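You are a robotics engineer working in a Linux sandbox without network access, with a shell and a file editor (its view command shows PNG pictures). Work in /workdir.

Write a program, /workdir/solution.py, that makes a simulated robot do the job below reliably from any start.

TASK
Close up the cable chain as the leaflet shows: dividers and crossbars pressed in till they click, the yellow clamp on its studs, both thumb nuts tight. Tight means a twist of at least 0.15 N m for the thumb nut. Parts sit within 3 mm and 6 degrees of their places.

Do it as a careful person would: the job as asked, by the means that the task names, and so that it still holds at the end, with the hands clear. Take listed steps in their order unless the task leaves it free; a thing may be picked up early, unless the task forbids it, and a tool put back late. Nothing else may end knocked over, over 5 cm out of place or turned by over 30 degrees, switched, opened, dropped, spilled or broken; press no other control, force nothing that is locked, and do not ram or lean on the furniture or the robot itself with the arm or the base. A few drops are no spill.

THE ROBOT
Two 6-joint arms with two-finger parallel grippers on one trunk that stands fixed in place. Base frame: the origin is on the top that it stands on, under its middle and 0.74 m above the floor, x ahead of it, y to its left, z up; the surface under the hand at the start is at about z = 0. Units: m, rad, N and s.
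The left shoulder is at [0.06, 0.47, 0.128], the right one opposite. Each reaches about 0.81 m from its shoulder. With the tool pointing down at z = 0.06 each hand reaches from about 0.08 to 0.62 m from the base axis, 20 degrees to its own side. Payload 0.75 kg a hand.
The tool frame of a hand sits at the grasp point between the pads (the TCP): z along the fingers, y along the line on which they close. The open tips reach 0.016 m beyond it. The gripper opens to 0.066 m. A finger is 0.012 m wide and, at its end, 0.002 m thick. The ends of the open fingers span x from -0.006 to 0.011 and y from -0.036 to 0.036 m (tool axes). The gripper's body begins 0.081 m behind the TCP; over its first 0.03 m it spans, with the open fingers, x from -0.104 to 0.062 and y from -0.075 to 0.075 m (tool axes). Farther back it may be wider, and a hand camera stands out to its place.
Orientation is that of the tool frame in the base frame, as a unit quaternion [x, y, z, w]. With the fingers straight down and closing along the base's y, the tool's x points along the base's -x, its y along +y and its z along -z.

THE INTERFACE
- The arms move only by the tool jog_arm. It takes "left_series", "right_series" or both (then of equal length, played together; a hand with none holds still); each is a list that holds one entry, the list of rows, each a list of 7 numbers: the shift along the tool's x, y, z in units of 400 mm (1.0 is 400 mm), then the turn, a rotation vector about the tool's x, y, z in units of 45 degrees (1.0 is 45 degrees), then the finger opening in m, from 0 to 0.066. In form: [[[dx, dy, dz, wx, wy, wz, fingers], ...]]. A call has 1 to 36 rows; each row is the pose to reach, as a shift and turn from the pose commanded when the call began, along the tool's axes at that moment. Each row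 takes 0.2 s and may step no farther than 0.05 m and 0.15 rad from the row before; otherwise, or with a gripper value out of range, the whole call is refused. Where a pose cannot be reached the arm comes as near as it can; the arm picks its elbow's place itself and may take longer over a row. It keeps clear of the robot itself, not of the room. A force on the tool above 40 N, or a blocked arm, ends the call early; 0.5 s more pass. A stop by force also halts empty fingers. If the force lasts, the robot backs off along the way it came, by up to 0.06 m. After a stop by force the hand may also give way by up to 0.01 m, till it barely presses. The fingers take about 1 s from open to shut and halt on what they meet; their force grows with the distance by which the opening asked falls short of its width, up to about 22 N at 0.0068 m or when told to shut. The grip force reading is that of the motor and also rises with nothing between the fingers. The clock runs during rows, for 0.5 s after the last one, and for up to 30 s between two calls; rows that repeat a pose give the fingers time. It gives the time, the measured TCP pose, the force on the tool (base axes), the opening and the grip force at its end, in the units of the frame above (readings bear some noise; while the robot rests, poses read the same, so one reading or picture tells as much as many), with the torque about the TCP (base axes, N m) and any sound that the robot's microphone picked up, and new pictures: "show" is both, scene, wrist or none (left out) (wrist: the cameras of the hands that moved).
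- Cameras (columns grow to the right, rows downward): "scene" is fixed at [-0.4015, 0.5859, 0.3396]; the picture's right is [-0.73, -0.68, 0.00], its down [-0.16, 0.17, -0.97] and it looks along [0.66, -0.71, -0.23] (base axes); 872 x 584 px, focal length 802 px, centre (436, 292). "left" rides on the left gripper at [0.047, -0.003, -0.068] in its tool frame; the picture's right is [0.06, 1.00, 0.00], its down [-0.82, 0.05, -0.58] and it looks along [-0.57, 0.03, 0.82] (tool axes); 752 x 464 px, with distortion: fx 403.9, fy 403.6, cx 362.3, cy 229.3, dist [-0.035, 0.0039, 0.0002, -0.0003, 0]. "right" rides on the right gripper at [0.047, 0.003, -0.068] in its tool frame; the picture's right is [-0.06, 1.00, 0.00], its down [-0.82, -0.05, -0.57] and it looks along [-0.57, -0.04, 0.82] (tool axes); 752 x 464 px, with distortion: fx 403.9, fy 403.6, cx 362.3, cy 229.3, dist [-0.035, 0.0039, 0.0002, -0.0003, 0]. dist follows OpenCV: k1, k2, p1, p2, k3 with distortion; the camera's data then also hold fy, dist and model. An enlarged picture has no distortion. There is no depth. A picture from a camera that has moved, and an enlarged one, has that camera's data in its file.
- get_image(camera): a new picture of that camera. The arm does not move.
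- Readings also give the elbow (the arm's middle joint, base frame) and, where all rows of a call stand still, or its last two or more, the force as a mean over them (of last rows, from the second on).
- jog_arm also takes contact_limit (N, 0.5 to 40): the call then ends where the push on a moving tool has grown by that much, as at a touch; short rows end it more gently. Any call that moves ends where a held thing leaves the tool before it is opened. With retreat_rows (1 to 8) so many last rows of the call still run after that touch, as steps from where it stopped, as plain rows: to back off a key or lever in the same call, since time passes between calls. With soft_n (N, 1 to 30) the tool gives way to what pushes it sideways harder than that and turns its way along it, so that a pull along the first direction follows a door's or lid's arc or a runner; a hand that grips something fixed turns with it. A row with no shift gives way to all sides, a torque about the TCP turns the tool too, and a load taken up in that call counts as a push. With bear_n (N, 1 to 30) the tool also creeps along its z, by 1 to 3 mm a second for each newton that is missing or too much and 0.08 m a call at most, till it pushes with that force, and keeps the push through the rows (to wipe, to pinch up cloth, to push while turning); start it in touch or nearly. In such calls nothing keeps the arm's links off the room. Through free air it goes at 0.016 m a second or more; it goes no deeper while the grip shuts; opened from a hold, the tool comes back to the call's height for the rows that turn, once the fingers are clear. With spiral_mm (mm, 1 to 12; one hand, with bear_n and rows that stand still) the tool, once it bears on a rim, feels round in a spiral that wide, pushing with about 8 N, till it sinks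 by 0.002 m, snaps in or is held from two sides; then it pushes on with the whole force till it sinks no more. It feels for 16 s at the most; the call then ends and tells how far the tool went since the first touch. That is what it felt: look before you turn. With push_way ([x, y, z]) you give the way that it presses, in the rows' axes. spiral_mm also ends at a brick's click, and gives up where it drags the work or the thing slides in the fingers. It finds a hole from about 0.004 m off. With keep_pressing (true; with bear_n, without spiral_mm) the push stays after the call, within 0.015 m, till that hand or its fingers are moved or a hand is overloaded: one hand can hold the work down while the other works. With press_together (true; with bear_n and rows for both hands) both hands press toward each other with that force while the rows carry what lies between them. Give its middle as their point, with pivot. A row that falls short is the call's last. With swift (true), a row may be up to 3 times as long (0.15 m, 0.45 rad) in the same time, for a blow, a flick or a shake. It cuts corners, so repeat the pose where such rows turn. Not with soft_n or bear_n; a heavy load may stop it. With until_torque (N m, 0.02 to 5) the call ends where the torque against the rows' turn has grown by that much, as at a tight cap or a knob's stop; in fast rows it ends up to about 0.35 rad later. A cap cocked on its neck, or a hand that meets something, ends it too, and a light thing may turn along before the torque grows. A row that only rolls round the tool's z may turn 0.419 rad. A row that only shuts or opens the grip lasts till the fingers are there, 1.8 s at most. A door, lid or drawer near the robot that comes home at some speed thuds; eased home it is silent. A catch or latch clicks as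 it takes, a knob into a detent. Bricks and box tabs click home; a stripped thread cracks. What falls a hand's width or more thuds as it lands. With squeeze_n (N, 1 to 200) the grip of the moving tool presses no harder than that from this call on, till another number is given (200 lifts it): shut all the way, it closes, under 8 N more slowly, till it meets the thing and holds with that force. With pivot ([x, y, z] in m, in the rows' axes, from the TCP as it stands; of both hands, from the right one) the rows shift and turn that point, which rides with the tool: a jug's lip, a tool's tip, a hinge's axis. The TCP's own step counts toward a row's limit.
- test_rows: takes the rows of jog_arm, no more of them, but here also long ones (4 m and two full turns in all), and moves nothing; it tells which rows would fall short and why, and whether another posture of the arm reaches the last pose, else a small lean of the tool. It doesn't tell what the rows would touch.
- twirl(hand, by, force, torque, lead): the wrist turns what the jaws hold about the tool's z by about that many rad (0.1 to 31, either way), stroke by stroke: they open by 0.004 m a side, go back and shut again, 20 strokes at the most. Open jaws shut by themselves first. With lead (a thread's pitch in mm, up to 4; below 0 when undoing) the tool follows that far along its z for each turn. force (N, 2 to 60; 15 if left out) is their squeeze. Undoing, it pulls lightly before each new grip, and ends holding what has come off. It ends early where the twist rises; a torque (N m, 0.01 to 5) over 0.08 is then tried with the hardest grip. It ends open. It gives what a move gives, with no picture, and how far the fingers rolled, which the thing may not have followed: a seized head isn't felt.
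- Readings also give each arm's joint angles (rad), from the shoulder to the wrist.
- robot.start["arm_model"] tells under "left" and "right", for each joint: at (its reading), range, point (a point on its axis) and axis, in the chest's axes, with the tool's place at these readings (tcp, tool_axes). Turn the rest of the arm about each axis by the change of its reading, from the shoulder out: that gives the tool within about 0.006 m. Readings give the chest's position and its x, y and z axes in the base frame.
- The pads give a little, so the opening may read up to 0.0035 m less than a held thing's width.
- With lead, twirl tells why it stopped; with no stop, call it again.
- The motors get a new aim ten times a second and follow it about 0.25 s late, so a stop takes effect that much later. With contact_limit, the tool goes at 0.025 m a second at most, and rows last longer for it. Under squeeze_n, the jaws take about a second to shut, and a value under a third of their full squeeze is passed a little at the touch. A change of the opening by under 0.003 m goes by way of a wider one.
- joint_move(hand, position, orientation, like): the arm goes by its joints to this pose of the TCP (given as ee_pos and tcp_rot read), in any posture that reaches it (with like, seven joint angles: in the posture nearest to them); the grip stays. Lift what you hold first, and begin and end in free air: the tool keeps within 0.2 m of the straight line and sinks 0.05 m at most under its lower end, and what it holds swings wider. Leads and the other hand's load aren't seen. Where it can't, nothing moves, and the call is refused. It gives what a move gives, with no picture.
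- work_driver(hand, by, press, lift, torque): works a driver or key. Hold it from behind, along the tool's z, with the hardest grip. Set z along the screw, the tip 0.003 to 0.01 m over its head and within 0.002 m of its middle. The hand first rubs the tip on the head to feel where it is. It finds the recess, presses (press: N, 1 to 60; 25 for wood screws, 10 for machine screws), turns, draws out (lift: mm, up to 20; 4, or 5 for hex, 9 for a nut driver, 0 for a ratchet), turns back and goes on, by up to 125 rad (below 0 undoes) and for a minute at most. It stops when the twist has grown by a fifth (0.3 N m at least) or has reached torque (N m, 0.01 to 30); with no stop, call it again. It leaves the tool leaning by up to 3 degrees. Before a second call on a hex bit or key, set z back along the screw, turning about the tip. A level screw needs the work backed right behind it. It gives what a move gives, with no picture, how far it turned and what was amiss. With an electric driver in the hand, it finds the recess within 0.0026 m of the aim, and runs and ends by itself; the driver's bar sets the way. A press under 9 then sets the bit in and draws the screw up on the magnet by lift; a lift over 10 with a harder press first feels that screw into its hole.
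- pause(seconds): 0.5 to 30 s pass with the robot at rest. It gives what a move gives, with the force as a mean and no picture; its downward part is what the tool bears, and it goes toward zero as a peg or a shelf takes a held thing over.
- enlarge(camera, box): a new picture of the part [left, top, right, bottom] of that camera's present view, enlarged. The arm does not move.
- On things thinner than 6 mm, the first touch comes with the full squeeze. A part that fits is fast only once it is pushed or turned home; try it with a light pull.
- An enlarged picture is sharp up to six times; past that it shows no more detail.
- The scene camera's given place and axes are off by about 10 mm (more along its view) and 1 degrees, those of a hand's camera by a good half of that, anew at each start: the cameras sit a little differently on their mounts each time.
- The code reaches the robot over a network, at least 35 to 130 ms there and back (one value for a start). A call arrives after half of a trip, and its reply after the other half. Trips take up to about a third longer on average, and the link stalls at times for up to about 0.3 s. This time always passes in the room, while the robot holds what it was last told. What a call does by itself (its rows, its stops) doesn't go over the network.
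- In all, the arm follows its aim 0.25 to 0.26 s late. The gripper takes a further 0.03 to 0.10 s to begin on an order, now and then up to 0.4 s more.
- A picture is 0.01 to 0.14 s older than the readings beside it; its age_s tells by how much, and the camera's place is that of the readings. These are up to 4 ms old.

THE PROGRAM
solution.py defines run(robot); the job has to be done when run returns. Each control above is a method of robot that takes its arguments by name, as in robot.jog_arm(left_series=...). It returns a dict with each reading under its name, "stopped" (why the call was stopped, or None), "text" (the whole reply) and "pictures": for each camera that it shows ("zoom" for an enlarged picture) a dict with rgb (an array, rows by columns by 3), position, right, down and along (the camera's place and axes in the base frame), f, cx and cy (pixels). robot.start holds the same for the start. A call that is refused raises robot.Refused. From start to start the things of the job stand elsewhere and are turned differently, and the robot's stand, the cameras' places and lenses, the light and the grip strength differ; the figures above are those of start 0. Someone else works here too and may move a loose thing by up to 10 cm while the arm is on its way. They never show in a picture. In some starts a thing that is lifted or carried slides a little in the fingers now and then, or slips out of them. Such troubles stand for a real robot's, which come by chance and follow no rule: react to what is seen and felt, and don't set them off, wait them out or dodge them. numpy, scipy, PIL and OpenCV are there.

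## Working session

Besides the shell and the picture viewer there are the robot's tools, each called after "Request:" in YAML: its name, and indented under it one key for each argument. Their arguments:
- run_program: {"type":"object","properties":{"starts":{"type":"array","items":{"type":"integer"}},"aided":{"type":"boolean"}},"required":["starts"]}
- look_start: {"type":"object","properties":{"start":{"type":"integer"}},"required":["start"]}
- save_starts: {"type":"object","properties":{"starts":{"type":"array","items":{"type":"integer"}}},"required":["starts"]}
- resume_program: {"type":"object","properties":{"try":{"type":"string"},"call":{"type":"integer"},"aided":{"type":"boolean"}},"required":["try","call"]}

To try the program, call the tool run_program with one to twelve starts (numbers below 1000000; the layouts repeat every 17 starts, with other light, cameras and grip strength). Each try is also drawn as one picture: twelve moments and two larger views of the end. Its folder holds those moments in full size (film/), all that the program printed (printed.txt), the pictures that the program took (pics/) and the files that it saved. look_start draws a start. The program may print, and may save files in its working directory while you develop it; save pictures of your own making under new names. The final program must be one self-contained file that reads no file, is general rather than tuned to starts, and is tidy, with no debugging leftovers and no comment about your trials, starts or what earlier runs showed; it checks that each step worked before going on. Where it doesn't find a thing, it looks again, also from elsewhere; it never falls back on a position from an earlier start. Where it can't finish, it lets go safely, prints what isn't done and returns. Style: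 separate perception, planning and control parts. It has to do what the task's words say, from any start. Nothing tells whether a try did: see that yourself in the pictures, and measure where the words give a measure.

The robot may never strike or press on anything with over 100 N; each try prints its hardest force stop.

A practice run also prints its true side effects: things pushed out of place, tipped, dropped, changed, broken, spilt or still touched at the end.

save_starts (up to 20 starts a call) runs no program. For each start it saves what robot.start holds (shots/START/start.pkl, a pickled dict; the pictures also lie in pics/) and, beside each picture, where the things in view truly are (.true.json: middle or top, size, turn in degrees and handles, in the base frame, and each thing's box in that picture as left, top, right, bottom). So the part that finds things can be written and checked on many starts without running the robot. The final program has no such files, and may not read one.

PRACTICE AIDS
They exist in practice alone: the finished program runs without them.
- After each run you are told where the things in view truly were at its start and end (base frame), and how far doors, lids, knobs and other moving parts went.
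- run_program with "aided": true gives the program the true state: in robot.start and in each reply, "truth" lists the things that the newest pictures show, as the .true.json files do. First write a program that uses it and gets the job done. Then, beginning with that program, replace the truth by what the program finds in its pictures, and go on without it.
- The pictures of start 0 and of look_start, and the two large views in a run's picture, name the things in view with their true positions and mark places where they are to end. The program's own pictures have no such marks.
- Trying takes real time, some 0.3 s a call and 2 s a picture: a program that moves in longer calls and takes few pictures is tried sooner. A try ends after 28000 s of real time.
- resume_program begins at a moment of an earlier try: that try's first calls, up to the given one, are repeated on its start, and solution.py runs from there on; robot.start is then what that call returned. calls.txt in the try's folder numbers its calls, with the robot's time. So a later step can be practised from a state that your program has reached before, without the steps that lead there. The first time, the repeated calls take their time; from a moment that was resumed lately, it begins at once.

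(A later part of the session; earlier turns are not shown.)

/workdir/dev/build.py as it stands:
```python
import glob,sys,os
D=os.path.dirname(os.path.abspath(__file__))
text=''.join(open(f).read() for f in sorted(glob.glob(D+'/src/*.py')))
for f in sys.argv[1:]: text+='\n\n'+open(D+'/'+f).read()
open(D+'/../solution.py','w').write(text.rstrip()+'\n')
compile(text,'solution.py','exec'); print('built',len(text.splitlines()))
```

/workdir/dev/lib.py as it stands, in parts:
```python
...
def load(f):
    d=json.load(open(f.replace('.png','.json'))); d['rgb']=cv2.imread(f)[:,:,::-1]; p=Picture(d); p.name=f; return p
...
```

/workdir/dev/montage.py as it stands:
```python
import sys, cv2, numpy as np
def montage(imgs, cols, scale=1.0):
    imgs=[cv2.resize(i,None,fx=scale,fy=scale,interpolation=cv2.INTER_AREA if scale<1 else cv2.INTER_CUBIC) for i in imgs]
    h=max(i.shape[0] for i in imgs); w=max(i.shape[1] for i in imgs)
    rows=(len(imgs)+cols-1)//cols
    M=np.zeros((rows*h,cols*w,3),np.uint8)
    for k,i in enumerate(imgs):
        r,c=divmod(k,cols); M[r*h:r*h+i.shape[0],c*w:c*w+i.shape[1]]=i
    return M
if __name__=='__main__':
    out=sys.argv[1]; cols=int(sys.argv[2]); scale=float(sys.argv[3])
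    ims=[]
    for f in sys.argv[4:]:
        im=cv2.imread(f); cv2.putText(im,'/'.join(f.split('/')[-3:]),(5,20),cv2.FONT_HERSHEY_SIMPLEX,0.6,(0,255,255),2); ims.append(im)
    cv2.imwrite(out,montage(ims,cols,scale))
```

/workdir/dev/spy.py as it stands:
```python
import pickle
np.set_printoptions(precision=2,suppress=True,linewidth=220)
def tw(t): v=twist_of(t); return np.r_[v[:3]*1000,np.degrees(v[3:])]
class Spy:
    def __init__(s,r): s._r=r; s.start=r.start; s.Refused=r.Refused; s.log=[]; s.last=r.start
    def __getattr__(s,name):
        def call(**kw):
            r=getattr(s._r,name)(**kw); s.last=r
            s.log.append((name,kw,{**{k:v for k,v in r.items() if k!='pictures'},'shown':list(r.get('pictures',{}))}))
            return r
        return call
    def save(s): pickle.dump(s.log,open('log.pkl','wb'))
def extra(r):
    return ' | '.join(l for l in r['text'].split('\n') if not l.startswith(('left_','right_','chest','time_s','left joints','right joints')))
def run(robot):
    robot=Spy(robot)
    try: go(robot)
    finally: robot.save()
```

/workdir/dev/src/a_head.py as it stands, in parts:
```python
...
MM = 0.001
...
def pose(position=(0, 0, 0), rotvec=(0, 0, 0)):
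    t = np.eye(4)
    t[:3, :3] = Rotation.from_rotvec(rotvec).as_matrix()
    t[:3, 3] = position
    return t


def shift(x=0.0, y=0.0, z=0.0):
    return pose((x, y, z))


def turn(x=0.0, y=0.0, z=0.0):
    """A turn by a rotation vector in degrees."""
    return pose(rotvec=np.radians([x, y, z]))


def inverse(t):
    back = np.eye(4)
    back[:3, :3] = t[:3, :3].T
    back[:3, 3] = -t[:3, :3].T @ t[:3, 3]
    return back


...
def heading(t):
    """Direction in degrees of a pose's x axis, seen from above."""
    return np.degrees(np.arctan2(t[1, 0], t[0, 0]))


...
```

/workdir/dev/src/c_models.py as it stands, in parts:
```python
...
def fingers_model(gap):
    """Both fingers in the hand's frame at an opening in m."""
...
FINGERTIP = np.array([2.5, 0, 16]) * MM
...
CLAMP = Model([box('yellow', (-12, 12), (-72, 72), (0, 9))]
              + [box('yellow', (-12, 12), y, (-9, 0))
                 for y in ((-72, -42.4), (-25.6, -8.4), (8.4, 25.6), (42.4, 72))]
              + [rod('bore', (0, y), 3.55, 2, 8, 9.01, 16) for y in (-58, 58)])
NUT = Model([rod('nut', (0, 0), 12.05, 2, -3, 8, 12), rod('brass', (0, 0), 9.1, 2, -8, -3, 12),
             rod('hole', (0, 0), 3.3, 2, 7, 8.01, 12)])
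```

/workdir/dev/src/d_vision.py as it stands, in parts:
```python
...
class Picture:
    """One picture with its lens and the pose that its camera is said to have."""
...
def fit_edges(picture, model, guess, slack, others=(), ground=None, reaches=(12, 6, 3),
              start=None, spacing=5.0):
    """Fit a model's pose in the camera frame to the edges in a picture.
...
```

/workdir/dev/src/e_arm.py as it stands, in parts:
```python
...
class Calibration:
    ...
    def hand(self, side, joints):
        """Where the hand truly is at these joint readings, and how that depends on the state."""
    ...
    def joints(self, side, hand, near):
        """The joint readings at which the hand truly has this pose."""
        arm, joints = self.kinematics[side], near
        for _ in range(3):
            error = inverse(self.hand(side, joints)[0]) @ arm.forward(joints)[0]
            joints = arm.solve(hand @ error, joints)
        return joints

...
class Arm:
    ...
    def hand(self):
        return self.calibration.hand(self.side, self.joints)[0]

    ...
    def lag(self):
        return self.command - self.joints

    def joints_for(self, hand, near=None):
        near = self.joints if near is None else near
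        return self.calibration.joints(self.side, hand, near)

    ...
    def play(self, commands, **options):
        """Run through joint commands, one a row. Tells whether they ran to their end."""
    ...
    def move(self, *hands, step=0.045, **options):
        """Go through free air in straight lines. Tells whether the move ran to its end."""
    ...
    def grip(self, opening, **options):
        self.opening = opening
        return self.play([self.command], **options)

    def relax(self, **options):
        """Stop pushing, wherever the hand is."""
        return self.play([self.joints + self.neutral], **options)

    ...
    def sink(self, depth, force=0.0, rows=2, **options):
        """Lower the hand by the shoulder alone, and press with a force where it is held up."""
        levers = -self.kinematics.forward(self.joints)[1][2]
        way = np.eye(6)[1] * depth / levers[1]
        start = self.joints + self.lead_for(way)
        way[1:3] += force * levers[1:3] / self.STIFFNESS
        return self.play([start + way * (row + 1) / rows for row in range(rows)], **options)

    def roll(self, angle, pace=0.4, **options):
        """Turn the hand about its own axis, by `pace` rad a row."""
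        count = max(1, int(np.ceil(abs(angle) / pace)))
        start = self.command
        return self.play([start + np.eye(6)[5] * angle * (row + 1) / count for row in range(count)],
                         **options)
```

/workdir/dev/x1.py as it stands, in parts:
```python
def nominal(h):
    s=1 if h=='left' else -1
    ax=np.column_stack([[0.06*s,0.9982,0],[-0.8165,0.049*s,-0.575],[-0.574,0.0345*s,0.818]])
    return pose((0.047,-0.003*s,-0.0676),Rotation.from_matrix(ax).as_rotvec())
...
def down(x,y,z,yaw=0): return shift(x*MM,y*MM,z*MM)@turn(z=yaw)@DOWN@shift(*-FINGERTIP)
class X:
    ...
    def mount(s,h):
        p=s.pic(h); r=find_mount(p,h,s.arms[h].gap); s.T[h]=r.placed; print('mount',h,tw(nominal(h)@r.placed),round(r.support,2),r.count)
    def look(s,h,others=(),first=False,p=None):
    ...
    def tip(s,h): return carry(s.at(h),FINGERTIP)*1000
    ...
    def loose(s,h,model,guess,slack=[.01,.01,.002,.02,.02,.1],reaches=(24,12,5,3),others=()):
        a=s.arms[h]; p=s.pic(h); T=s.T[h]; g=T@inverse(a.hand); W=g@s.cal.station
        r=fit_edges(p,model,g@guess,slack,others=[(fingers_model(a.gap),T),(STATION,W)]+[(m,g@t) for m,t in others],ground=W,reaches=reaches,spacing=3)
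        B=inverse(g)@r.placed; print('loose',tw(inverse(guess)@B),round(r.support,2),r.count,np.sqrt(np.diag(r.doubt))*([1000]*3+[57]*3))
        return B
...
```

```bash
cd /workdir/runs/025_start1; head -68 printed.txt | cut -c1-330
```

```text
mount right [ 6.53  0.31 -5.07 -0.2   0.37 -0.45] 0.89 327
look right 0.8 806 miss [-0.26  2.48 -0.09  0.75 -2.43 -0.66] after [ 0.08  0.    0.03  0.   -0.03  0.  ]
look right 0.86 864 miss [ 1.65 -0.21  0.34 -0.47  0.07 -0.02] after [ 0.03 -0.05 -0.01 -0.02 -0.01 -0.01]
wrist [ 0.83 -0.11  0.04 -3.25 -0.3   0.06]
loose [ 0.21  4.39  1.05 -0.2  -0.02 -0.07] 1.0 259 [0.11 0.1  0.19 0.14 0.78 0.04]
loose [-0.33  0.29 -0.43  0.06 -0.05 -0.05] 1.0 308 [0.08 0.07 0.09 0.08 0.61 0.03]
at grasp [-1.66 -1.09  0.63  0.24 -0.46 -0.31]
0.0234 
held [ 0.92  0.32 -0.05  0.23  0.11  0.83] 0.93 396 [0.05 0.04 0.05 0.05 0.41 0.02]
look right 0.75 314 miss [ 0.6   0.01 -0.37  0.06 -0.28 -0.07] after [ 0.05  0.06 -0.02  0.04 -0.06  0.  ]
held [-0.03 -0.18  0.23 -0.19  0.06 -0.03] 0.9 379 [0.05 0.04 0.06 0.05 0.42 0.02]
hover [-0.9 -0.6 33.6 -0.3  0.3 -0. ] [-2.2 -1.2  2.6] [ 0. 14. -4.  6. -1. -3.] 
aim True 1 [-0.1  0.3 33.6 -0.5  0.5 -0. ] [-1.1 -0.3 -1.5] [ 1. -7. -1.  6. -1.  1.] 
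sunk [ 0.7 -1.2 24.5 -1.6 -0.3 -0. ] [-3.  -3.4  1.6] [ 0. 13. -2.  8. -0. -6.] 
down [-0.1 -0.5  5.3 -0.5  0.2  0.3] [-0.6 -0.6 20.1] [  6.  20.  12.  -0. -18.   9.] 
open [ 0.3  0.1  5.6 -0.4  0.1  0.5] [0.2 0.5 0.4] [ 2. -3.  1. 10. -7.  1.] 
loose [-4.79  4.7   0.12  0.04  0.03 -0.36] 0.99 121 [0.14 0.08 0.37 0.56 0.48 1.08]
loose [ 0.09  0.23  0.1   0.03 -0.16  0.02] 0.89 155 [0.08 0.05 0.18 0.41 0.36 0.77]
at grasp [ 0.31  0.44  0.67  0.17 -0.01  0.19]
0.0223 
held [-0.4  -0.15 -0.04  0.06  0.33 -0.07] 0.79 196 [0.06 0.04 0.1  0.32 0.37 0.66]
G [-0.87 -0.   12.87] wrist [ 1.01 -0.1  -0.15 -3.1  -1.87 -0.01]
look right 0.65 345 miss [-0.06 -0.18  0.15  0.    0.    0.08] after [ 0.03  0.03  0.02  0.   -0.    0.04]
held [ 0.06  0.03  0.17  0.13  0.1  -0.64] 0.59 141 [0.07 0.05 0.15 0.37 0.42 0.77]
hover [ 0.   0.4 14.9  0.4 -0.1 -0.3] [0.8 1.2 4.2] [  0.  10.   9.  10.  -5. -14.] 
aim True 1 [-0.2 -0.4 14.8  0.4  0.1 -0.1] [ 0.6  1.5 -2.3] [-1. -9.  1.  8. -3. -6.] 
sunk [ 0.6 -0.1  9.1  0.7 -0.7  0.3] [1.1 0.4 3.5] [ 2. 16.  2.  5. -0.  1.] 
sunk [ 0.4 -0.1  6.5  0.9 -0.8  0.4] [-2.2 -5.1  3.1] [ 2. 15.  3.  7.  1. -4.] 
sunk [ 0.3 -0.1  6.4  1.  -0.9  0.5] [-3.  -4.6  7.5] [ 2. 22.  3.  7. -3. -5.] 
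stroke 1.86 tw 0.08 gap 22.3 [   0.3   -0.2    5.8    3.     0.5 -105.9] [-4.  -4.8  7.7] [ 2. 20.  4.  7. -3.  9.] 
stroke 4.49 tw 0.01 gap 22.8 [   0.3    0.5    6.6    3.1    0.7 -105.1] [-0.8 -2.3 -1.2] [ 2. -8.  3.  9. -6.  6.] 
stroke 4.49 tw 0.10 gap 22.5 [   0.3   -0.     7.2    3.     0.9 -104.1] [-0.7 -0.9 -3. ] [-1. -7.  1. 10. -0.  6.] 
stroke 4.49 tw 0.05 gap 22.5 [   0.3    0.3    7.3    3.1    1.1 -103.1] [1.9 2.1 0.5] [  1. -10.   3.   9.  -5.  10.] 
stroke 4.49 tw 0.01 gap 23.0 [   0.2    0.2    7.9    3.     1.1 -102.1] [2.1 0.5 0.1] [ 1. -7.  1.  8. -1.  9.] 
stroke 4.48 tw 0.04 gap 22.3 [   0.2    0.1    8.3    3.     1.3 -101.3] [1.6 1.6 1.2] [ 0. -8.  2.  9. -2.  4.] 
stroke 4.49 tw 0.11 gap 22.8 [   0.1    0.5    8.7    3.1    1.4 -100.6] [ 0.6 -0.6 -0.4] [ 1. -8.  2.  9. -4.  5.] 
stroke 4.49 tw 0.01 gap 22.4 [   0.2   -0.2    9.2    2.8    1.4 -100. ] [ 0.7 -0.1 -0.4] [-0. -7. -0.  7.  2.  2.] 
stroke 4.48 tw 0.10 gap 22.5 [  0.5   0.6   9.4   3.    1.5 -98.9] [ 0.4 -1.7  2. ] [ 3. -8.  1.  7. -5. 12.] 
stroke 2.32 tw -0.02 gap 0.0 [14.8  3.2  8.   1.9 -3.8 26. ] [-1.9 -2.4 -0.3] [0. 0. 0. 0. 0. 0.] stopped in row 9 (right hand): the held thing left the tool; the commanded pose is now the measured one
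more 0.006 tw -0.01 lag 6 
more 0.007 tw -0.00 lag 12 
more 0.019 tw -0.00 lag 5 
more 0.010 tw -0.01 lag 6 
more 0.008 tw 0.02 lag 11 
more 0.017 tw 0.00 lag 6 
look right 0.52 368 miss [-0.09  0.03  0.48  0.02  0.06 -0.  ] after [-0.04  0.02  0.03  0.    0.    0.  ]
loose [-0.05 -0.02 -0.1   0.01 -0.11 10.71] 0.63 80 [0.19 0.08 0.43 0.62 0.48 1.36]
mount left [ 7.24 -7.33 -3.66  0.18 -0.45  0.73] 0.95 355
look left 0.75 1080 miss [-0.78 -7.65 -0.77  2.55  0.94 -2.68] after [-0.01 -0.   -0.   -0.    0.   -0.  ]
loose [ 8.51 -3.92  0.58 -0.36  0.17 -0.37] 0.98 209 [0.06 0.11 0.27 0.26 0.92 0.05]
loose [ 0.05 -0.05  0.03  0.15 -0.43 -0.09] 0.98 248 [0.04 0.09 0.14 0.14 0.77 0.04]
at grasp [-2.93  0.5   0.45  0.1  -0.36  0.19]
0.0209 
held [ 0.13 -0.47 -0.73 -1.13 -0.37 -0.08] 0.52 196 [0.03 0.05 0.12 0.11 0.5  0.03]
look left 0.8 549 miss [-0.37 -0.37  0.03  0.04  0.11 -0.01] after [-0.05  0.   -0.01  0.01  0.05 -0.  ]
held [ 0.09  0.43  1.56  1.29  0.1  -0.15] 0.77 286 [0.03 0.04 0.08 0.1  0.52 0.03]
hover [-0.1 -0.8 12.2 -0.3 -0.5 -0. ] [  8.5 -10.7  -1.5] [ -3. -29.  14.  -7.  -9.   8.] 
aim True 0 [-0.1 -0.8 12.2 -0.3 -0.5 -0. ] [  8.5 -10.7  -1.5] [ -3. -29.  14.  -7.  -9.   8.] 
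sunk [ 0.6  0.6  5.8 -0.1 -1.2 -0. ] [-1.6 -1.1  6. ] [-7. 28. -3. -5.  3.  3.] 
press [ 0.1  1.1  1.  -0.1 -1.7  0. ] [ 1.7 -2.2  4.1] [-7. 20.  4. -6.  4.  2.] 
open [-0.2  1.9  0.5 -0.4 -2.   0. ] [ 4.4 -5.   0.1] [-9. -6. -0. -2.  1. -0.] 
loose [-0.3   1.1   1.02 -0.23 -0.17 -0.15] 0.87 219 [0.07 0.07 0.18 0.27 1.34 0.04]
4 [-2.8 91.  53.5] [-3.2  5.2  5.4] heard: snap
loose [-0.2   0.19  0.78 -1.96 -0.21 -0.14] 0.85 193 [0.07 0.1  0.21 0.21 1.34 0.05]
loose [ 9.21 -4.45  2.01 -0.23  0.28 -0.41] 0.96 213 [0.06 0.12 0.27 0.25 0.89 0.05]
loose [ 0.11 -0.02 -0.01  0.03 -0.34  0.04] 0.94 253 [0.04 0.07 0.13 0.14 0.76 0.04]
at grasp [-1.81  0.49  0.14  0.23 -0.45 -0.01]
0.0209 
```

```bash
cd /workdir/dev && python3 - <<'EOF'
import pickle
log=pickle.load(open('../runs/025_start1/log.pkl','rb'))
for i,(n,k,r) in enumerate(log):
    if 'until_torque' in k: print(i+1,r['time_s'],r['right_ee_pos'],r['right_joint angles'],r['right_moment'],r['right_finger_force'])
EOF
cat > e8.py <<'EOF'
def go(robot):
    x=X(robot,shift(.355,.025,0)); R=x.arms['right']; R.opening=0.032
    R.play([R.command]*2)
    H=R.hand; z0=H[2,3]-0.0105
    R.sink(0.0105); print('sunk',(R.hand[2,3]-z0)*1000)
    hold=R.joints+R.neutral
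    R.play([hold]); R.roll(-4.5)
    def where(tag): print(tag,((R.hand-H)[:3,3]*1000).round(1),'tw %.2f gap %.1f lag %.0f'%(R.twist,R.gap*1000,R.lag[5]*1000),R.force,R.reply['right_finger_force'],extra(R.reply))
    for k in range(5):
        R.grip(0.0); q0=R.joints[5]
        ok=R.roll(4.5,pace=0.3,until_torque=0.15); where('stroke %.2f'%(R.joints[5]-q0))
        if not ok: break
        R.grip(0.032); R.roll(-4.5)
    for k in range(14):
        if R.joints[5]>2.7: R.grip(0.032); R.roll(-3.14); R.grip(0.0)
        q0=R.joints[5]; R.play([R.command+np.eye(6)[5]*(.012 if k<8 else .05)]*4); where('more %.3f'%(R.joints[5]-q0))
    R.relax(); R.grip(.032); R.roll(-.5); R.grip(0)
    for k in range(10):
        q0=R.joints[5]; R.play([R.command-np.eye(6)[5]*.012]*4); where('undo %.3f'%(R.joints[5]-q0))
    R.relax(); R.grip(.04,show='wrist')
EOF
python3 build.py spy.py x1.py e8.py; cd ../runs/025_start1/pics; ls *_left.png | tr '\n' ' '
```

```text
31 57.5 [0.2964, -0.1917, 0.0609] [0.845, 0.192, 0.0, 1.906, 0.044, 1.094, 2.686] [0.07, -0.03, 0.08] 27.0
36 67.7 [0.2965, -0.1924, 0.0616] [0.846, 0.192, 0.0, 1.904, 0.042, 1.1, 2.674] [0.22, -0.01, 0.0] 27.3
41 77.1 [0.2963, -0.1919, 0.0622] [0.848, 0.19, 0.0, 1.904, 0.038, 1.098, 2.662] [0.23, -0.24, 0.09] 27.4
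46 86.5 [0.2963, -0.1922, 0.0623] [0.848, 0.19, 0.0, 1.902, 0.035, 1.101, 2.646] [0.05, 0.04, 0.05] 26.9
51 95.9 [0.2964, -0.1921, 0.0629] [0.85, 0.188, 0.0, 1.902, 0.033, 1.101, 2.63] [0.19, 0.04, 0.0] 27.3
56 105.3 [0.2964, -0.192, 0.0633] [0.852, 0.188, 0.0, 1.902, 0.031, 1.101, 2.62] [-0.02, 0.26, 0.04] 27.0
61 114.9 [0.2966, -0.1923, 0.0637] [0.852, 0.187, 0.0, 1.902, 0.028, 1.105, 2.609] [0.18, 0.04, 0.1] 27.1
66 124.3 [0.2962, -0.1917, 0.0642] [0.853, 0.185, 0.0, 1.902, 0.028, 1.101, 2.601] [0.22, 0.02, 0.0] 26.7
71 133.8 [0.2961, -0.1926, 0.0644] [0.853, 0.185, 0.0, 1.902, 0.026, 1.105, 2.581] [0.11, 0.02, 0.09] 26.8
76 142.9 [0.2835, -0.1979, 0.0631] [0.864, 0.182, 0.0, 1.916, 0.037, 1.147, 0.407] [0.18, -0.08, -0.03] 21.7
built 854
000_left.png 111_left.png 113_left.png 114_left.png 116_left.png 119_left.png 120_left.png 127_left.png 134_left.png 135_left.png 136_left.png 140_left.png 141_left.png 157_left.png 
```

```bash
cd /workdir/dev && sed -i 's/0\.0105/0.0046/g' e8.py && python3 build.py spy.py x1.py e8.py; cd ../runs/025_start1/pics;  python3 - <<'EOF'
import cv2,numpy as np
ims=[cv2.resize(cv2.imread(f)[:, 230:530],None,fx=1.3,fy=1.3,interpolation=cv2.INTER_CUBIC) for f in ('127_left.png','134_left.png','135_left.png','157_left.png')]
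cv2.imwrite('/workdir/pics/m1.png',np.hstack(ims))
EOF
```

```text
built 854
```

Request:
resume_program:
  try: "runs/025_start1"
  call: 68
  aided: true

```text
start 1: the program ran to its end; ended at 182 s after 40 calls; force stops 0; side effects: none; picture: runs/026_start1/film.png
truly, at the start (base frame, m): hose clamp middle [0.099, -0.282, 0.009], turned -81.0 degrees; hose divider middle [0.205, 0.135, 0.026], turned 0.0 degrees; hose divider middle [0.205, 0.091, 0.026], turned 0.0 degrees; hose divider middle [0.205, 0.047, 0.026], turned 0.0 degrees; hose divider middle [0.205, 0.003, 0.026], turned 0.0 degrees; hose divider middle [0.205, -0.041, 0.026], turned 0.0 degrees; hose divider middle [0.205, -0.085, 0.026], turned 0.0 degrees; crossbar middle [0.139, 0.337, 0.004], turned 14.0 degrees; crossbar middle [0.248, 0.358, 0.012], turned 0.0 degrees; crossbar middle [0.3, 0.352, 0.012], turned 1.0 degrees; crossbar middle [0.467, 0.308, 0.004], turned -27.0 degrees; crossbar middle [0.392, 0.355, 0.012], turned -2.0 degrees; thumb nut middle [0.382, -0.298, 0.008], turned 81.0 degrees; thumb nut middle [0.27, -0.269, 0.008], turned -156.0 degrees; cable chain leaflet middle [0.558, -0.044, 0.133], turned -90.0 degrees
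truly, at the end (base frame, m): hose clamp middle [0.355, -0.19, 0.025], turned -90.0 degrees; hose divider middle [0.205, 0.135, 0.026], turned 0.0 degrees; hose divider middle [0.205, 0.091, 0.026], turned 0.0 degrees; hose divider middle [0.205, 0.047, 0.026], turned 0.0 degrees; hose divider middle [0.205, 0.003, 0.026], turned 0.0 degrees; hose divider middle [0.205, -0.041, 0.026], turned 0.0 degrees; hose divider middle [0.205, -0.085, 0.026], turned 0.0 degrees; crossbar middle [0.139, 0.337, 0.004], turned 14.0 degrees; crossbar middle [0.248, 0.358, 0.012], turned 0.0 degrees; crossbar middle [0.3, 0.352, 0.012], turned 1.0 degrees; crossbar middle [0.467, 0.308, 0.004], turned -27.0 degrees; crossbar middle [0.392, 0.355, 0.012], turned -2.0 degrees; thumb nut middle [0.297, -0.19, 0.042], turned 174.0 degrees; cable chain leaflet middle [0.558, -0.044, 0.133], turned -90.0 degrees
sunk 1.688827249242554
stroke 4.48 [ 0.6 -0.6 -2.7] tw 0.18 gap 22.7 lag 18 [2.6 1.7 0.6] 27.4 
stroke 0.34 [-0.9  1.2 -2. ] tw -0.16 gap 22.5 lag 0 [-2.  -1.6  0.2] 27.0 stopped in row 3 (right hand): the torque grew by the amount asked; the commanded pose is now the measured one
more -0.003 [-0.9  1.1 -2. ] tw -0.01 gap 22.4 lag 15 [1.5 2.4 0.4] 27.1 
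more 0.001 [-0.9  1.2 -2. ] tw 0.10 gap 22.4 lag 26 [1.7 2.1 1.8] 27.0 
more 0.007 [-0.9  1.2 -2. ] tw 0.15 gap 22.4 lag 31 [ 0.  -0.3  0.8] 26.6 
more 0.017 [-0.9  1.2 -2. ] tw 0.16 gap 22.4 lag 26 [-0.3 -1.5  1. ] 26.8 
more 0.017 [-0.9  1.2 -2. ] tw 0.18 gap 22.4 lag 20 [-0.5 -0.6 -0.2] 26.8 
more 0.007 [-0.9  1.2 -2. ] tw 0.16 gap 22.4 lag 25 [-0.2 -1.1 -0.1] 26.7 
more 0.012 [-0.9  1.3 -2. ] tw 0.16 gap 22.4 lag 26 [-0.4 -0.7 -0.2] 27.0 
more 0.012 [-0.9  1.3 -2. ] tw 0.17 gap 22.4 lag 25 [-0.2 -0.5  0.1] 27.4 
more 0.046 [-0.8  1.3 -2. ] tw 0.19 gap 22.4 lag 29 [0.  0.6 1.1] 26.8 
more 0.052 [-0.8  1.4 -2. ] tw 0.24 gap 22.5 lag 28 [ 0.3 -0.2  0.9] 27.2 
more 0.047 [-0.7  1.4 -2. ] tw 0.25 gap 22.5 lag 31 [ 0.6  0.1 -0.1] 27.2 
more 0.050 [-0.6  1.4 -2.1] tw 0.30 gap 22.5 lag 31 [2.3 4.3 1.5] 26.6 
more 0.049 [-0.6  1.6 -2.1] tw 0.29 gap 22.5 lag 32 [3.9 3.3 1.5] 27.3 
more 0.050 [-0.5  1.7 -2. ] tw 0.25 gap 22.8 lag 32 [-3. -4. -1.] 28.1 
undo -0.002 [-0.9  0.7 -2. ] tw -0.10 gap 22.8 lag -0 [0.6 0.7 5.2] 27.2 
undo -0.011 [-0.9  0.7 -2. ] tw -0.12 gap 22.8 lag -1 [-2.3 -3.6  0.7] 27.1 
undo -0.007 [-1.   0.7 -2.1] tw -0.18 gap 22.8 lag -5 [2.4 1.9 2.1] 26.8 
undo -0.020 [-1.2  0.8 -2. ] tw -0.09 gap 22.7 lag 3 [-0.6 -0.5  0.1] 27.3 
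undo -0.013 [-1.2  0.8 -2. ] tw -0.11 gap 22.7 lag 4 [-2.8 -2.6 -0.3] 26.5 
undo -0.012 [-1.3  0.8 -2. ] tw -0.13 gap 22.7 lag 4 [-2.4 -3.4 -1. ] 27.4 
undo -0.014 [-1.3  0.8 -1.9] tw -0.12 gap 22.5 lag 6 [0.5 3.  1.3] 26.9 
undo -0.007 [-1.3  0.8 -1.9] tw -0.13 gap 22.5 lag 1 [-3.5 -3.   0.5] 27.0 
undo -0.012 [-1.4  0.8 -2. ] tw -0.15 gap 22.5 lag 1 [0.3 0.5 3.6] 27.2 
undo -0.018 [-1.4  0.8 -1.9] tw -0.10 gap 22.5 lag 7 [-3.8 -2.8 -0.2] 26.8
```

View /workdir/pics/m1.png

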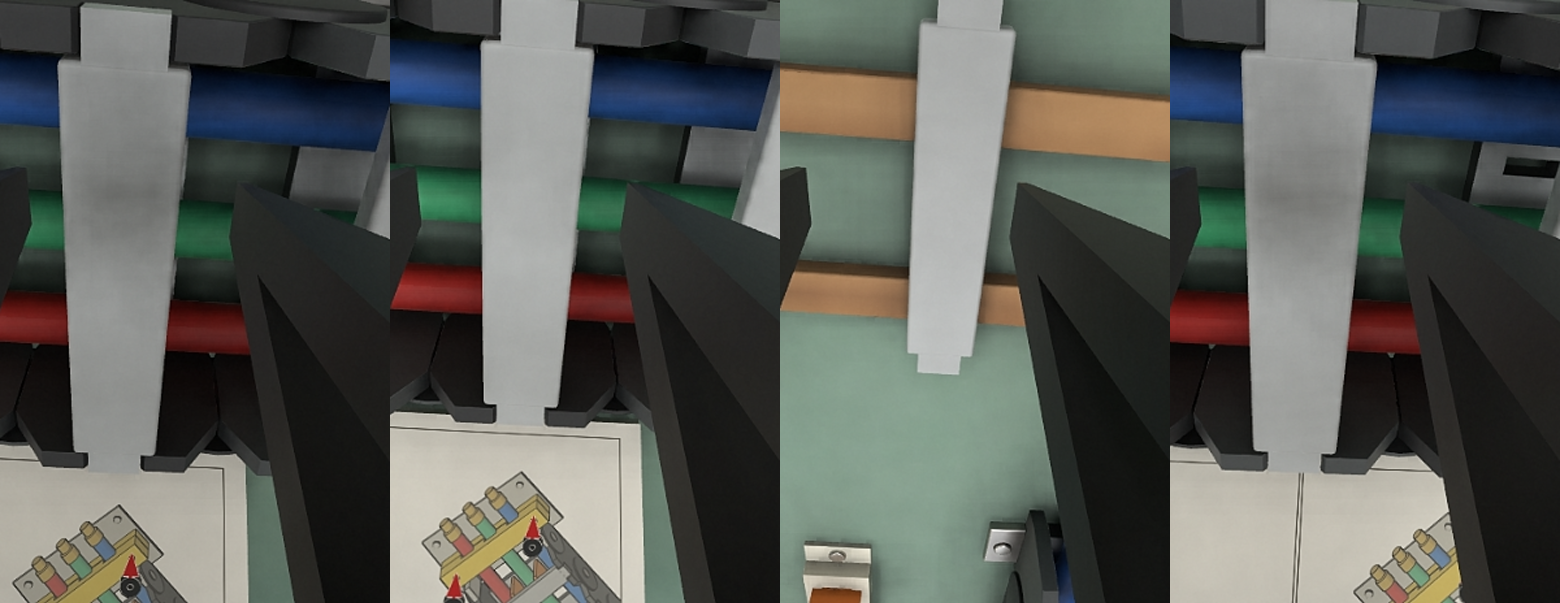

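```bash
cd /workdir/dev && cat > e8.py <<'EOF'
def go(robot):
    x=X(robot,shift(.355,.025,0)); R=x.arms['right']; R.opening=0.032
    T=inverse(nominal('right'))@pose(np.array([6.53,.31,-5.07])*MM,np.radians([-.2,.37,-.45]))
    R.play([R.command]*2)
    H=R.hand; z0=H[2,3]-0.0046
    R.sink(0.0046); R.sink(R.hand[2,3]-z0); print('sunk',(R.hand[2,3]-z0)*1000)
    hold=R.joints+R.neutral
    R.play([hold]); R.roll(-4.5)
    def nutyaw():
        p=Picture(robot.get_image(camera='right')['pictures']['right']); best=None
        for a in (0,10,20):
            g=T@shift(0,0,.0175)@turn(180,0,0)@turn(z=a)
            r=fit_edges(p,NUT,g,[.003]*3+[.02,.02,.5],others=[(fingers_model(R.gap),T)],ground=g@shift(z=-.04),reaches=(10,5,3),spacing=2)
            if best is None or r.count>best.count: best=r
        N=inverse(T)@best.placed
        return 'nut in hand %s yaw %.1f n %d'%((N[:3,3]*1000).round(1),heading(N)%30,best.count)
    def where(tag): print(tag,'j7 %.1f'%np.degrees(R.joints[5]),((R.hand-H)[:3,3]*1000).round(1),'tw %.2f gap %.1f lag %.0f'%(R.twist,R.gap*1000,R.lag[5]*1000),nutyaw(),extra(R.reply))
    for k in range(5):
        R.grip(0.0); q0=R.joints[5]
        ok=R.roll(4.5,pace=0.3,until_torque=0.15); where('stroke %.2f'%(R.joints[5]-q0))
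        if not ok: break
        R.grip(0.032); R.roll(-4.5)
    if R.joints[5]>1: R.grip(0.032); R.roll(-3.14); R.grip(0.0)
    for k in range(16):
        q0=R.joints[5]; R.play([R.command+np.eye(6)[5]*.08]*4); where('more')
    for k in range(12):
        q0=R.joints[5]; R.play([R.command-np.eye(6)[5]*.08]*4); where('undo')
    R.relax(); R.grip(.04,show='wrist')
EOF
python3 build.py spy.py x1.py e8.py
```

```text
built 862
```

Request:
resume_program:
  try: "runs/025_start1"
  call: 68
  aided: true

```text
start 1: the program ran to its end; ended at 191 s after 71 calls; force stops 0; side effects: none; picture: runs/027_start1/film.png
truly, at the start (base frame, m): hose clamp middle [0.099, -0.282, 0.009], turned -81.0 degrees; hose divider middle [0.205, 0.135, 0.026], turned 0.0 degrees; hose divider middle [0.205, 0.091, 0.026], turned 0.0 degrees; hose divider middle [0.205, 0.047, 0.026], turned 0.0 degrees; hose divider middle [0.205, 0.003, 0.026], turned 0.0 degrees; hose divider middle [0.205, -0.041, 0.026], turned 0.0 degrees; hose divider middle [0.205, -0.085, 0.026], turned 0.0 degrees; crossbar middle [0.139, 0.337, 0.004], turned 14.0 degrees; crossbar middle [0.248, 0.358, 0.012], turned 0.0 degrees; crossbar middle [0.3, 0.352, 0.012], turned 1.0 degrees; crossbar middle [0.467, 0.308, 0.004], turned -27.0 degrees; crossbar middle [0.392, 0.355, 0.012], turned -2.0 degrees; thumb nut middle [0.382, -0.298, 0.008], turned 81.0 degrees; thumb nut middle [0.27, -0.269, 0.008], turned -156.0 degrees; cable chain leaflet middle [0.558, -0.044, 0.133], turned -90.0 degrees
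truly, at the end (base frame, m): hose clamp middle [0.355, -0.19, 0.025], turned -90.0 degrees; hose divider middle [0.205, 0.135, 0.026], turned 0.0 degrees; hose divider middle [0.205, 0.091, 0.026], turned 0.0 degrees; hose divider middle [0.205, 0.047, 0.026], turned 0.0 degrees; hose divider middle [0.205, 0.003, 0.026], turned 0.0 degrees; hose divider middle [0.205, -0.041, 0.026], turned 0.0 degrees; hose divider middle [0.205, -0.085, 0.026], turned 0.0 degrees; crossbar middle [0.139, 0.337, 0.004], turned 14.0 degrees; crossbar middle [0.3, 0.352, 0.012], turned 1.0 degrees; crossbar middle [0.467, 0.308, 0.004], turned -27.0 degrees; crossbar middle [0.392, 0.355, 0.012], turned -2.0 degrees; thumb nut middle [0.297, -0.19, 0.042], turned -137.0 degrees; cable chain leaflet middle [0.558, -0.044, 0.133], turned -90.0 degrees
e j7 -74.1 [-0.8  1.9 -2.3] tw 0.32 gap 22.5 lag 44 nut in hand [ 1.1 -0.2 19.5] yaw 10.0 n 122 
more j7 -69.9 [-0.5  1.9 -2.1] tw 0.36 gap 22.8 lag 51 nut in hand [ 1.3 -0.2 19.5] yaw 5.7 n 119 
more j7 -64.9 [-0.2  1.7 -2.1] tw 0.29 gap 23.0 lag 44 nut in hand [ 0.8 -0.2 19.6] yaw 1.9 n 136 
more j7 -60.3 [-0.   1.7 -2. ] tw 0.21 gap 23.0 lag 43 nut in hand [ 0.7 -0.2 19.6] yaw 27.9 n 131 
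more j7 -55.1 [ 0.1  1.6 -2.2] tw 0.19 gap 22.7 lag 33 nut in hand [ 0.5 -0.2 19.7] yaw 23.1 n 142 
more j7 -50.6 [ 0.4  1.6 -2.2] tw 0.14 gap 22.5 lag 34 nut in hand [ 0.5 -0.2 19.8] yaw 18.3 n 159 
more j7 -46.4 [ 0.5  1.4 -2.1] tw 0.21 gap 22.4 lag 40 nut in hand [ 0.4 -0.1 19.8] yaw 14.1 n 156 
more j7 -41.8 [ 0.6  1.4 -2.1] tw 0.32 gap 22.5 lag 41 nut in hand [ 0.2 -0.1 19.9] yaw 10.5 n 130 
more j7 -37.0 [ 0.6  1.1 -2.1] tw 0.34 gap 22.7 lag 36 nut in hand [-0.  -0.1 19.9] yaw 6.0 n 122 
more j7 -32.3 [ 0.7  1.2 -2. ] tw 0.29 gap 23.0 lag 35 nut in hand [ 0.1 -0.1 19.9] yaw 1.6 n 112 
more j7 -27.9 [ 0.8  1.  -1.9] tw 0.22 gap 23.0 lag 38 nut in hand [ 0.  -0.1 20. ] yaw 27.4 n 118 
more j7 -22.8 [ 1.   1.2 -2. ] tw 0.09 gap 22.5 lag 29 nut in hand [ 0.2 -0.  20. ] yaw 22.4 n 102 
more j7 -18.1 [ 0.9  0.8 -1.7] tw 0.12 gap 22.4 lag 26 nut in hand [-0.4 -0.  19.8] yaw 17.9 n 109 
undo j7 -20.6 [ 0.9  0.8 -1.7] tw -0.28 gap 22.5 lag -9 nut in hand [-0.5 -0.  20. ] yaw 19.3 n 99 
undo j7 -25.5 [ 0.8  0.8 -1.7] tw -0.23 gap 22.5 lag -4 nut in hand [-0.5 -0.1 19.9] yaw 20.2 n 105 
undo j7 -30.3 [ 0.8  0.8 -1.7] tw -0.17 gap 22.5 lag 0 nut in hand [-0.4 -0.1 19.9] yaw 20.1 n 105 
undo j7 -35.3 [ 0.7  0.8 -1.8] tw -0.17 gap 22.5 lag 6 nut in hand [-0.4 -0.1 19.9] yaw 20.0 n 108 
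undo j7 -40.0 [ 0.6  0.9 -1.8] tw -0.13 gap 22.5 lag 9 nut in hand [-0.4 -0.1 19.8] yaw 19.6 n 127 
undo j7 -44.7 [ 0.6  0.9 -1.8] tw -0.07 gap 22.5 lag 11 nut in hand [-0.4 -0.1 19.8] yaw 19.6 n 151 
undo j7 -49.1 [ 0.5  0.9 -1.8] tw -0.10 gap 22.5 lag 8 nut in hand [-0.4 -0.1 19.8] yaw 19.5 n 167 
undo j7 -54.2 [ 0.4  0.9 -1.8] tw -0.04 gap 22.5 lag 16 nut in hand [-0.4 -0.2 19.8] yaw 19.4 n 158 
undo j7 -58.6 [ 0.4  0.9 -1.8] tw -0.00 gap 22.5 lag 14 nut in hand [-0.4 -0.2 19.8] yaw 19.4 n 141 
undo j7 -63.1 [ 0.4  0.5 -2. ] tw -0.06 gap 22.5 lag 13 nut in hand [-0.4 -0.2 19.8] yaw 19.4 n 127 
undo j7 -67.5 [ 0.4  0.4 -2. ] tw -0.06 gap 22.5 lag 10 nut in hand [-0.4 -0.2 19.8] yaw 19.3 n 119 
undo j7 -72.2 [ 0.2  0.4 -2. ] tw -0.02 gap 22.5 lag 11 nut in hand [-0.5 -0.2 19.8] yaw 19.0 n 121
```

```bash
cd /workdir/runs/027_start1; head -9 printed.txt | cut -c1-300
```

```text
sunk 1.4160033612992464
stroke 4.48 j7 147.7 [ 0.6 -0.8 -2.9] tw 0.19 gap 22.7 lag 19 nut in hand [-0.1 -0.  19. ] yaw 7.6 n 177 
stroke 0.33 j7 -89.9 [-1.   1.4 -2.2] tw -0.15 gap 22.5 lag 0 nut in hand [ 1.  -0.2 19.6] yaw 15.8 n 155 stopped in row 3 (right hand): the torque grew by the amount asked; the commanded pose is now the measured one
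more j7 -87.5 [-1.   1.5 -2.2] tw 0.17 gap 22.4 lag 39 nut in hand [ 1.  -0.2 19.5] yaw 15.0 n 161 
more j7 -83.0 [-0.9  1.6 -2.2] tw 0.21 gap 22.4 lag 40 nut in hand [ 1.  -0.2 19.6] yaw 13.6 n 142 
more j7 -78.6 [-0.8  1.7 -2.3] tw 0.28 gap 22.5 lag 42 nut in hand [ 1.1 -0.2 19.5] yaw 12.1 n 118 
more j7 -74.1 [-0.8  1.9 -2.3] tw 0.32 gap 22.5 lag 44 nut in hand [ 1.1 -0.2 19.5] yaw 10.0 n 122 
more j7 -69.9 [-0.5  1.9 -2.1] tw 0.36 gap 22.8 lag 51 nut in hand [ 1.3 -0.2 19.5] yaw 5.7 n 119 
more j7 -64.9 [-0.2  1.7 -2.1] tw 0.29 gap 23.0 lag 44 nut in hand [ 0.8 -0.2 19.6] yaw 1.9 n 136 
```

```bash
cd /workdir/dev && cat > e9.py <<'EOF'
def go(robot):
    T=robot.start['truth']
    d=np.array([t['centre'] for t in T if 'divider' in t['name']]); y0=round(d[:,1].mean()/.025)*.025
    x=X(robot,shift(d[0,0]+.15,y0,0)); L,R=x.arms['left'],x.arms['right']; S=lambda: x.cal.station
    h='right'; A=R
    L.move(down(330,400,200,0))
    R.move(down(330,-420,260,-30),show='wrist'); x.mount(h)
    R.move(S()@down(-40,-180,150,0),show='wrist'); x.look(h,first=True)
    if y0>0:
        M=CLAMP; B=S()@shift(.072,-.084,.009); yaw=180; top=18; off=(3,-20); way=(35,0)
        R.move(S()@down(60,-130,110,170),show='wrist')
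    else:
        M=NUT; B=S()@shift(.056,-.240,.009); yaw=90; top=18; off=(2,-2); way=(30,-25)
        R.move(S()@down(56,-250,70,90),show='wrist')
    x.look(h); B=x.loose(h,M,B,[.005,.005,.003,.1,.1,.3],reaches=(12,6,3)); P=(inverse(S())@B); print(tw(P))
    px,py=P[0,3]*1000+off[0],P[1,3]*1000+off[1]
    lean=lambda H,a: H@shift(*FINGERTIP)@turn(y=a)@shift(*-FINGERTIP)
    H=lambda dx,dy,z: S()@lean(down(px+dx,py+dy,z,yaw),-10)
    R.opening=0; R.move(H(0,0,80)); R.grip(0); R.move(H(0,0,top+5),step=.02,show='wrist'); print(x.tip(h))
    R.sink(x.tip(h)[2]*MM-top*MM,2); print('touch',x.tip(h),R.force)
    c=R.command; q=R.joints; dq=R.joints_for(shift(way[0]*MM,way[1]*MM)@R.hand)-q
    R.play([c+dq*(k+1)/10 for k in range(10)],show='wrist'); print('dragged',x.tip(h),R.force,extra(R.reply))
    R.relax(); R.opening=.04; R.move(shift(z=.06)@R.hand,step=.03,show='wrist')
EOF
python3 build.py spy.py x1.py e9.py
```

```text
built 857
```

Request:
run_program:
  starts: [0,4]
  aided: true

```text
start 0: the program ran to its end; ended at 23 s after 11 calls; force stops 0; side effects: none; picture: runs/028_start0/film.png
truly, at the start (base frame, m): hose clamp middle [0.254, -0.441, 0.009], turned -126.0 degrees; hose divider middle [0.205, 0.085, 0.026], turned 0.0 degrees; hose divider middle [0.205, 0.041, 0.026], turned 0.0 degrees; hose divider middle [0.205, -0.003, 0.026], turned 0.0 degrees; hose divider middle [0.205, -0.047, 0.026], turned 0.0 degrees; hose divider middle [0.205, -0.091, 0.026], turned 0.0 degrees; hose divider middle [0.205, -0.135, 0.026], turned 0.0 degrees; crossbar middle [0.136, 0.229, 0.004], turned 34.0 degrees; crossbar middle [0.216, 0.307, 0.012], turned 2.0 degrees; crossbar middle [0.26, 0.23, 0.009], turned -2.0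 degrees; crossbar middle [0.352, 0.308, 0.012], turned -1.0 degrees; crossbar middle [0.43, 0.242, 0.009], turned 2.0 degrees; thumb nut middle [0.453, -0.04, 0.008], turned 101.0 degrees; thumb nut middle [0.411, -0.265, 0.009], turned -167.0 degrees; cable chain leaflet middle [0.596, -0.009, 0.133], turned -87.0 degrees
truly, at the end (base frame, m): hose clamp middle [0.254, -0.441, 0.009], turned -126.0 degrees; hose divider middle [0.205, 0.085, 0.026], turned 0.0 degrees; hose divider middle [0.205, 0.041, 0.026], turned 0.0 degrees; hose divider middle [0.205, -0.003, 0.026], turned 0.0 degrees; hose divider middle [0.205, -0.047, 0.026], turned 0.0 degrees; hose divider middle [0.205, -0.091, 0.026], turned 0.0 degrees; hose divider middle [0.205, -0.135, 0.026], turned 0.0 degrees; crossbar middle [0.136, 0.229, 0.004], turned 34.0 degrees; crossbar middle [0.216, 0.307, 0.012], turned 2.0 degrees; crossbar middle [0.26, 0.23, 0.009], turned -2.0 degrees; crossbar middle [0.352, 0.308, 0.012], turned -1.0 degrees; crossbar middle [0.43, 0.242, 0.009], turned 2.0 degrees; thumb nut middle [0.453, -0.04, 0.008], turned 101.0 degrees; thumb nut middle [0.411, -0.265, 0.009], turned -167.0 degrees; cable chain leaflet middle [0.596, -0.009, 0.133], turned -87.0 degrees
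mount right [ 6.43  3.31  0.15 -0.22  0.56 -0.52] 0.91 335
look right 0.8 758 miss [-2.    5.32 -0.85  1.19 -3.32 -1.09] after [ 0.11  0.01  0.04  0.   -0.05  0.  ]
look right 0.71 648 miss [ 0.84 -0.88  0.71  0.2   0.22 -0.12] after [-0.02 -0.02 -0.01 -0.    0.01 -0.01]
loose [  2.37   2.04  -0.62   0.31  -0.08 -17.05] 0.71 82 [0.11 0.23 0.91 0.65 0.73 1.48]
[  55.98 -239.9     8.03    0.33   -0.07  -16.95]
[  57.22 -241.58   20.41]
touch [  56.63 -241.92   17.65] [-5.8 -1.5  5.4]
dragged [  83.71 -266.97   13.  ] [-9.  -2.9 -0.2]

start 4: the program ran to its end; ended at 27 s after 12 calls; force stops 0; side effects: none; picture: runs/028_start4/film.png
truly, at the start (base frame, m): hose clamp middle [0.427, -0.059, 0.009], turned 0.0 degrees; hose divider middle [0.205, 0.135, 0.026], turned 0.0 degrees; hose divider middle [0.205, 0.091, 0.026], turned 0.0 degrees; hose divider middle [0.205, 0.047, 0.026], turned 0.0 degrees; hose divider middle [0.205, 0.003, 0.026], turned 0.0 degrees; hose divider middle [0.205, -0.041, 0.026], turned 0.0 degrees; hose divider middle [0.205, -0.085, 0.026], turned 0.0 degrees; crossbar middle [0.126, 0.343, 0.004], turned 11.0 degrees; crossbar middle [0.259, 0.356, 0.012], turned 0.0 degrees; crossbar middle [0.306, 0.356, 0.012], turned -2.0 degrees; crossbar middle [0.352, 0.358, 0.012], turned -1.0 degrees; crossbar middle [0.476, 0.34, 0.004], turned -10.0 degrees; thumb nut middle [0.292, -0.293, 0.008], turned -153.0 degrees; thumb nut middle [0.118, -0.039, 0.008], turned -16.0 degrees; cable chain leaflet middle [0.591, -0.024, 0.133], turned -90.0 degrees
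truly, at the end (base frame, m): hose clamp middle [0.454, -0.056, 0.009], turned 2.0 degrees; hose divider middle [0.205, 0.135, 0.026], turned 0.0 degrees; hose divider middle [0.205, 0.091, 0.026], turned 0.0 degrees; hose divider middle [0.205, 0.047, 0.026], turned 0.0 degrees; hose divider middle [0.205, 0.003, 0.026], turned 0.0 degrees; hose divider middle [0.205, -0.041, 0.026], turned 0.0 degrees; hose divider middle [0.205, -0.085, 0.026], turned 0.0 degrees; crossbar middle [0.126, 0.343, 0.004], turned 11.0 degrees; crossbar middle [0.259, 0.356, 0.012], turned 0.0 degrees; crossbar middle [0.306, 0.356, 0.012], turned -2.0 degrees; crossbar middle [0.352, 0.358, 0.012], turned -1.0 degrees; crossbar middle [0.476, 0.34, 0.004], turned -10.0 degrees; thumb nut middle [0.292, -0.293, 0.008], turned -153.0 degrees; thumb nut middle [0.118, -0.039, 0.008], turned -16.0 degrees; cable chain leaflet middle [0.591, -0.024, 0.133], turned -90.0 degrees
mount right [ 1.49 -6.2   4.15 -0.24  0.23  0.4 ] 0.91 321
look right 0.79 914 miss [-1.33  1.1   0.55  1.73 -2.55 -3.59] after [ 0.02  0.01  0.    0.   -0.01  0.  ]
look right 0.69 1024 miss [ 4.01  2.43  0.18 -0.27 -0.05 -0.03] after [ 0.   -0.05  0.   -0.02 -0.   -0.01]
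loose [-2.17  1.9  -0.29  0.16 -0.55  1.8 ] 0.69 268 [0.14 0.09 0.38 0.33 0.6  0.07]
[ 71.87 -83.98   8.7    0.15  -0.56   0.45]
[  75.14 -103.61   22.72]
touch [  74.81 -104.26   18.44] [-5.3 -5.4  5.7]
dragged [ 106.49 -100.71   18.25] [-16.2 -12.4   3. ]
```

```bash
cd /workdir/runs; python3 ../dev/montage.py /workdir/pics/m1.png 3 0.7 $(ls 028_start0/pics/*_right.png | tail -4 | head -3) $(ls 028_start4/pics/*_right.png | tail -4 | head -3)
```

```text
(no output)
```

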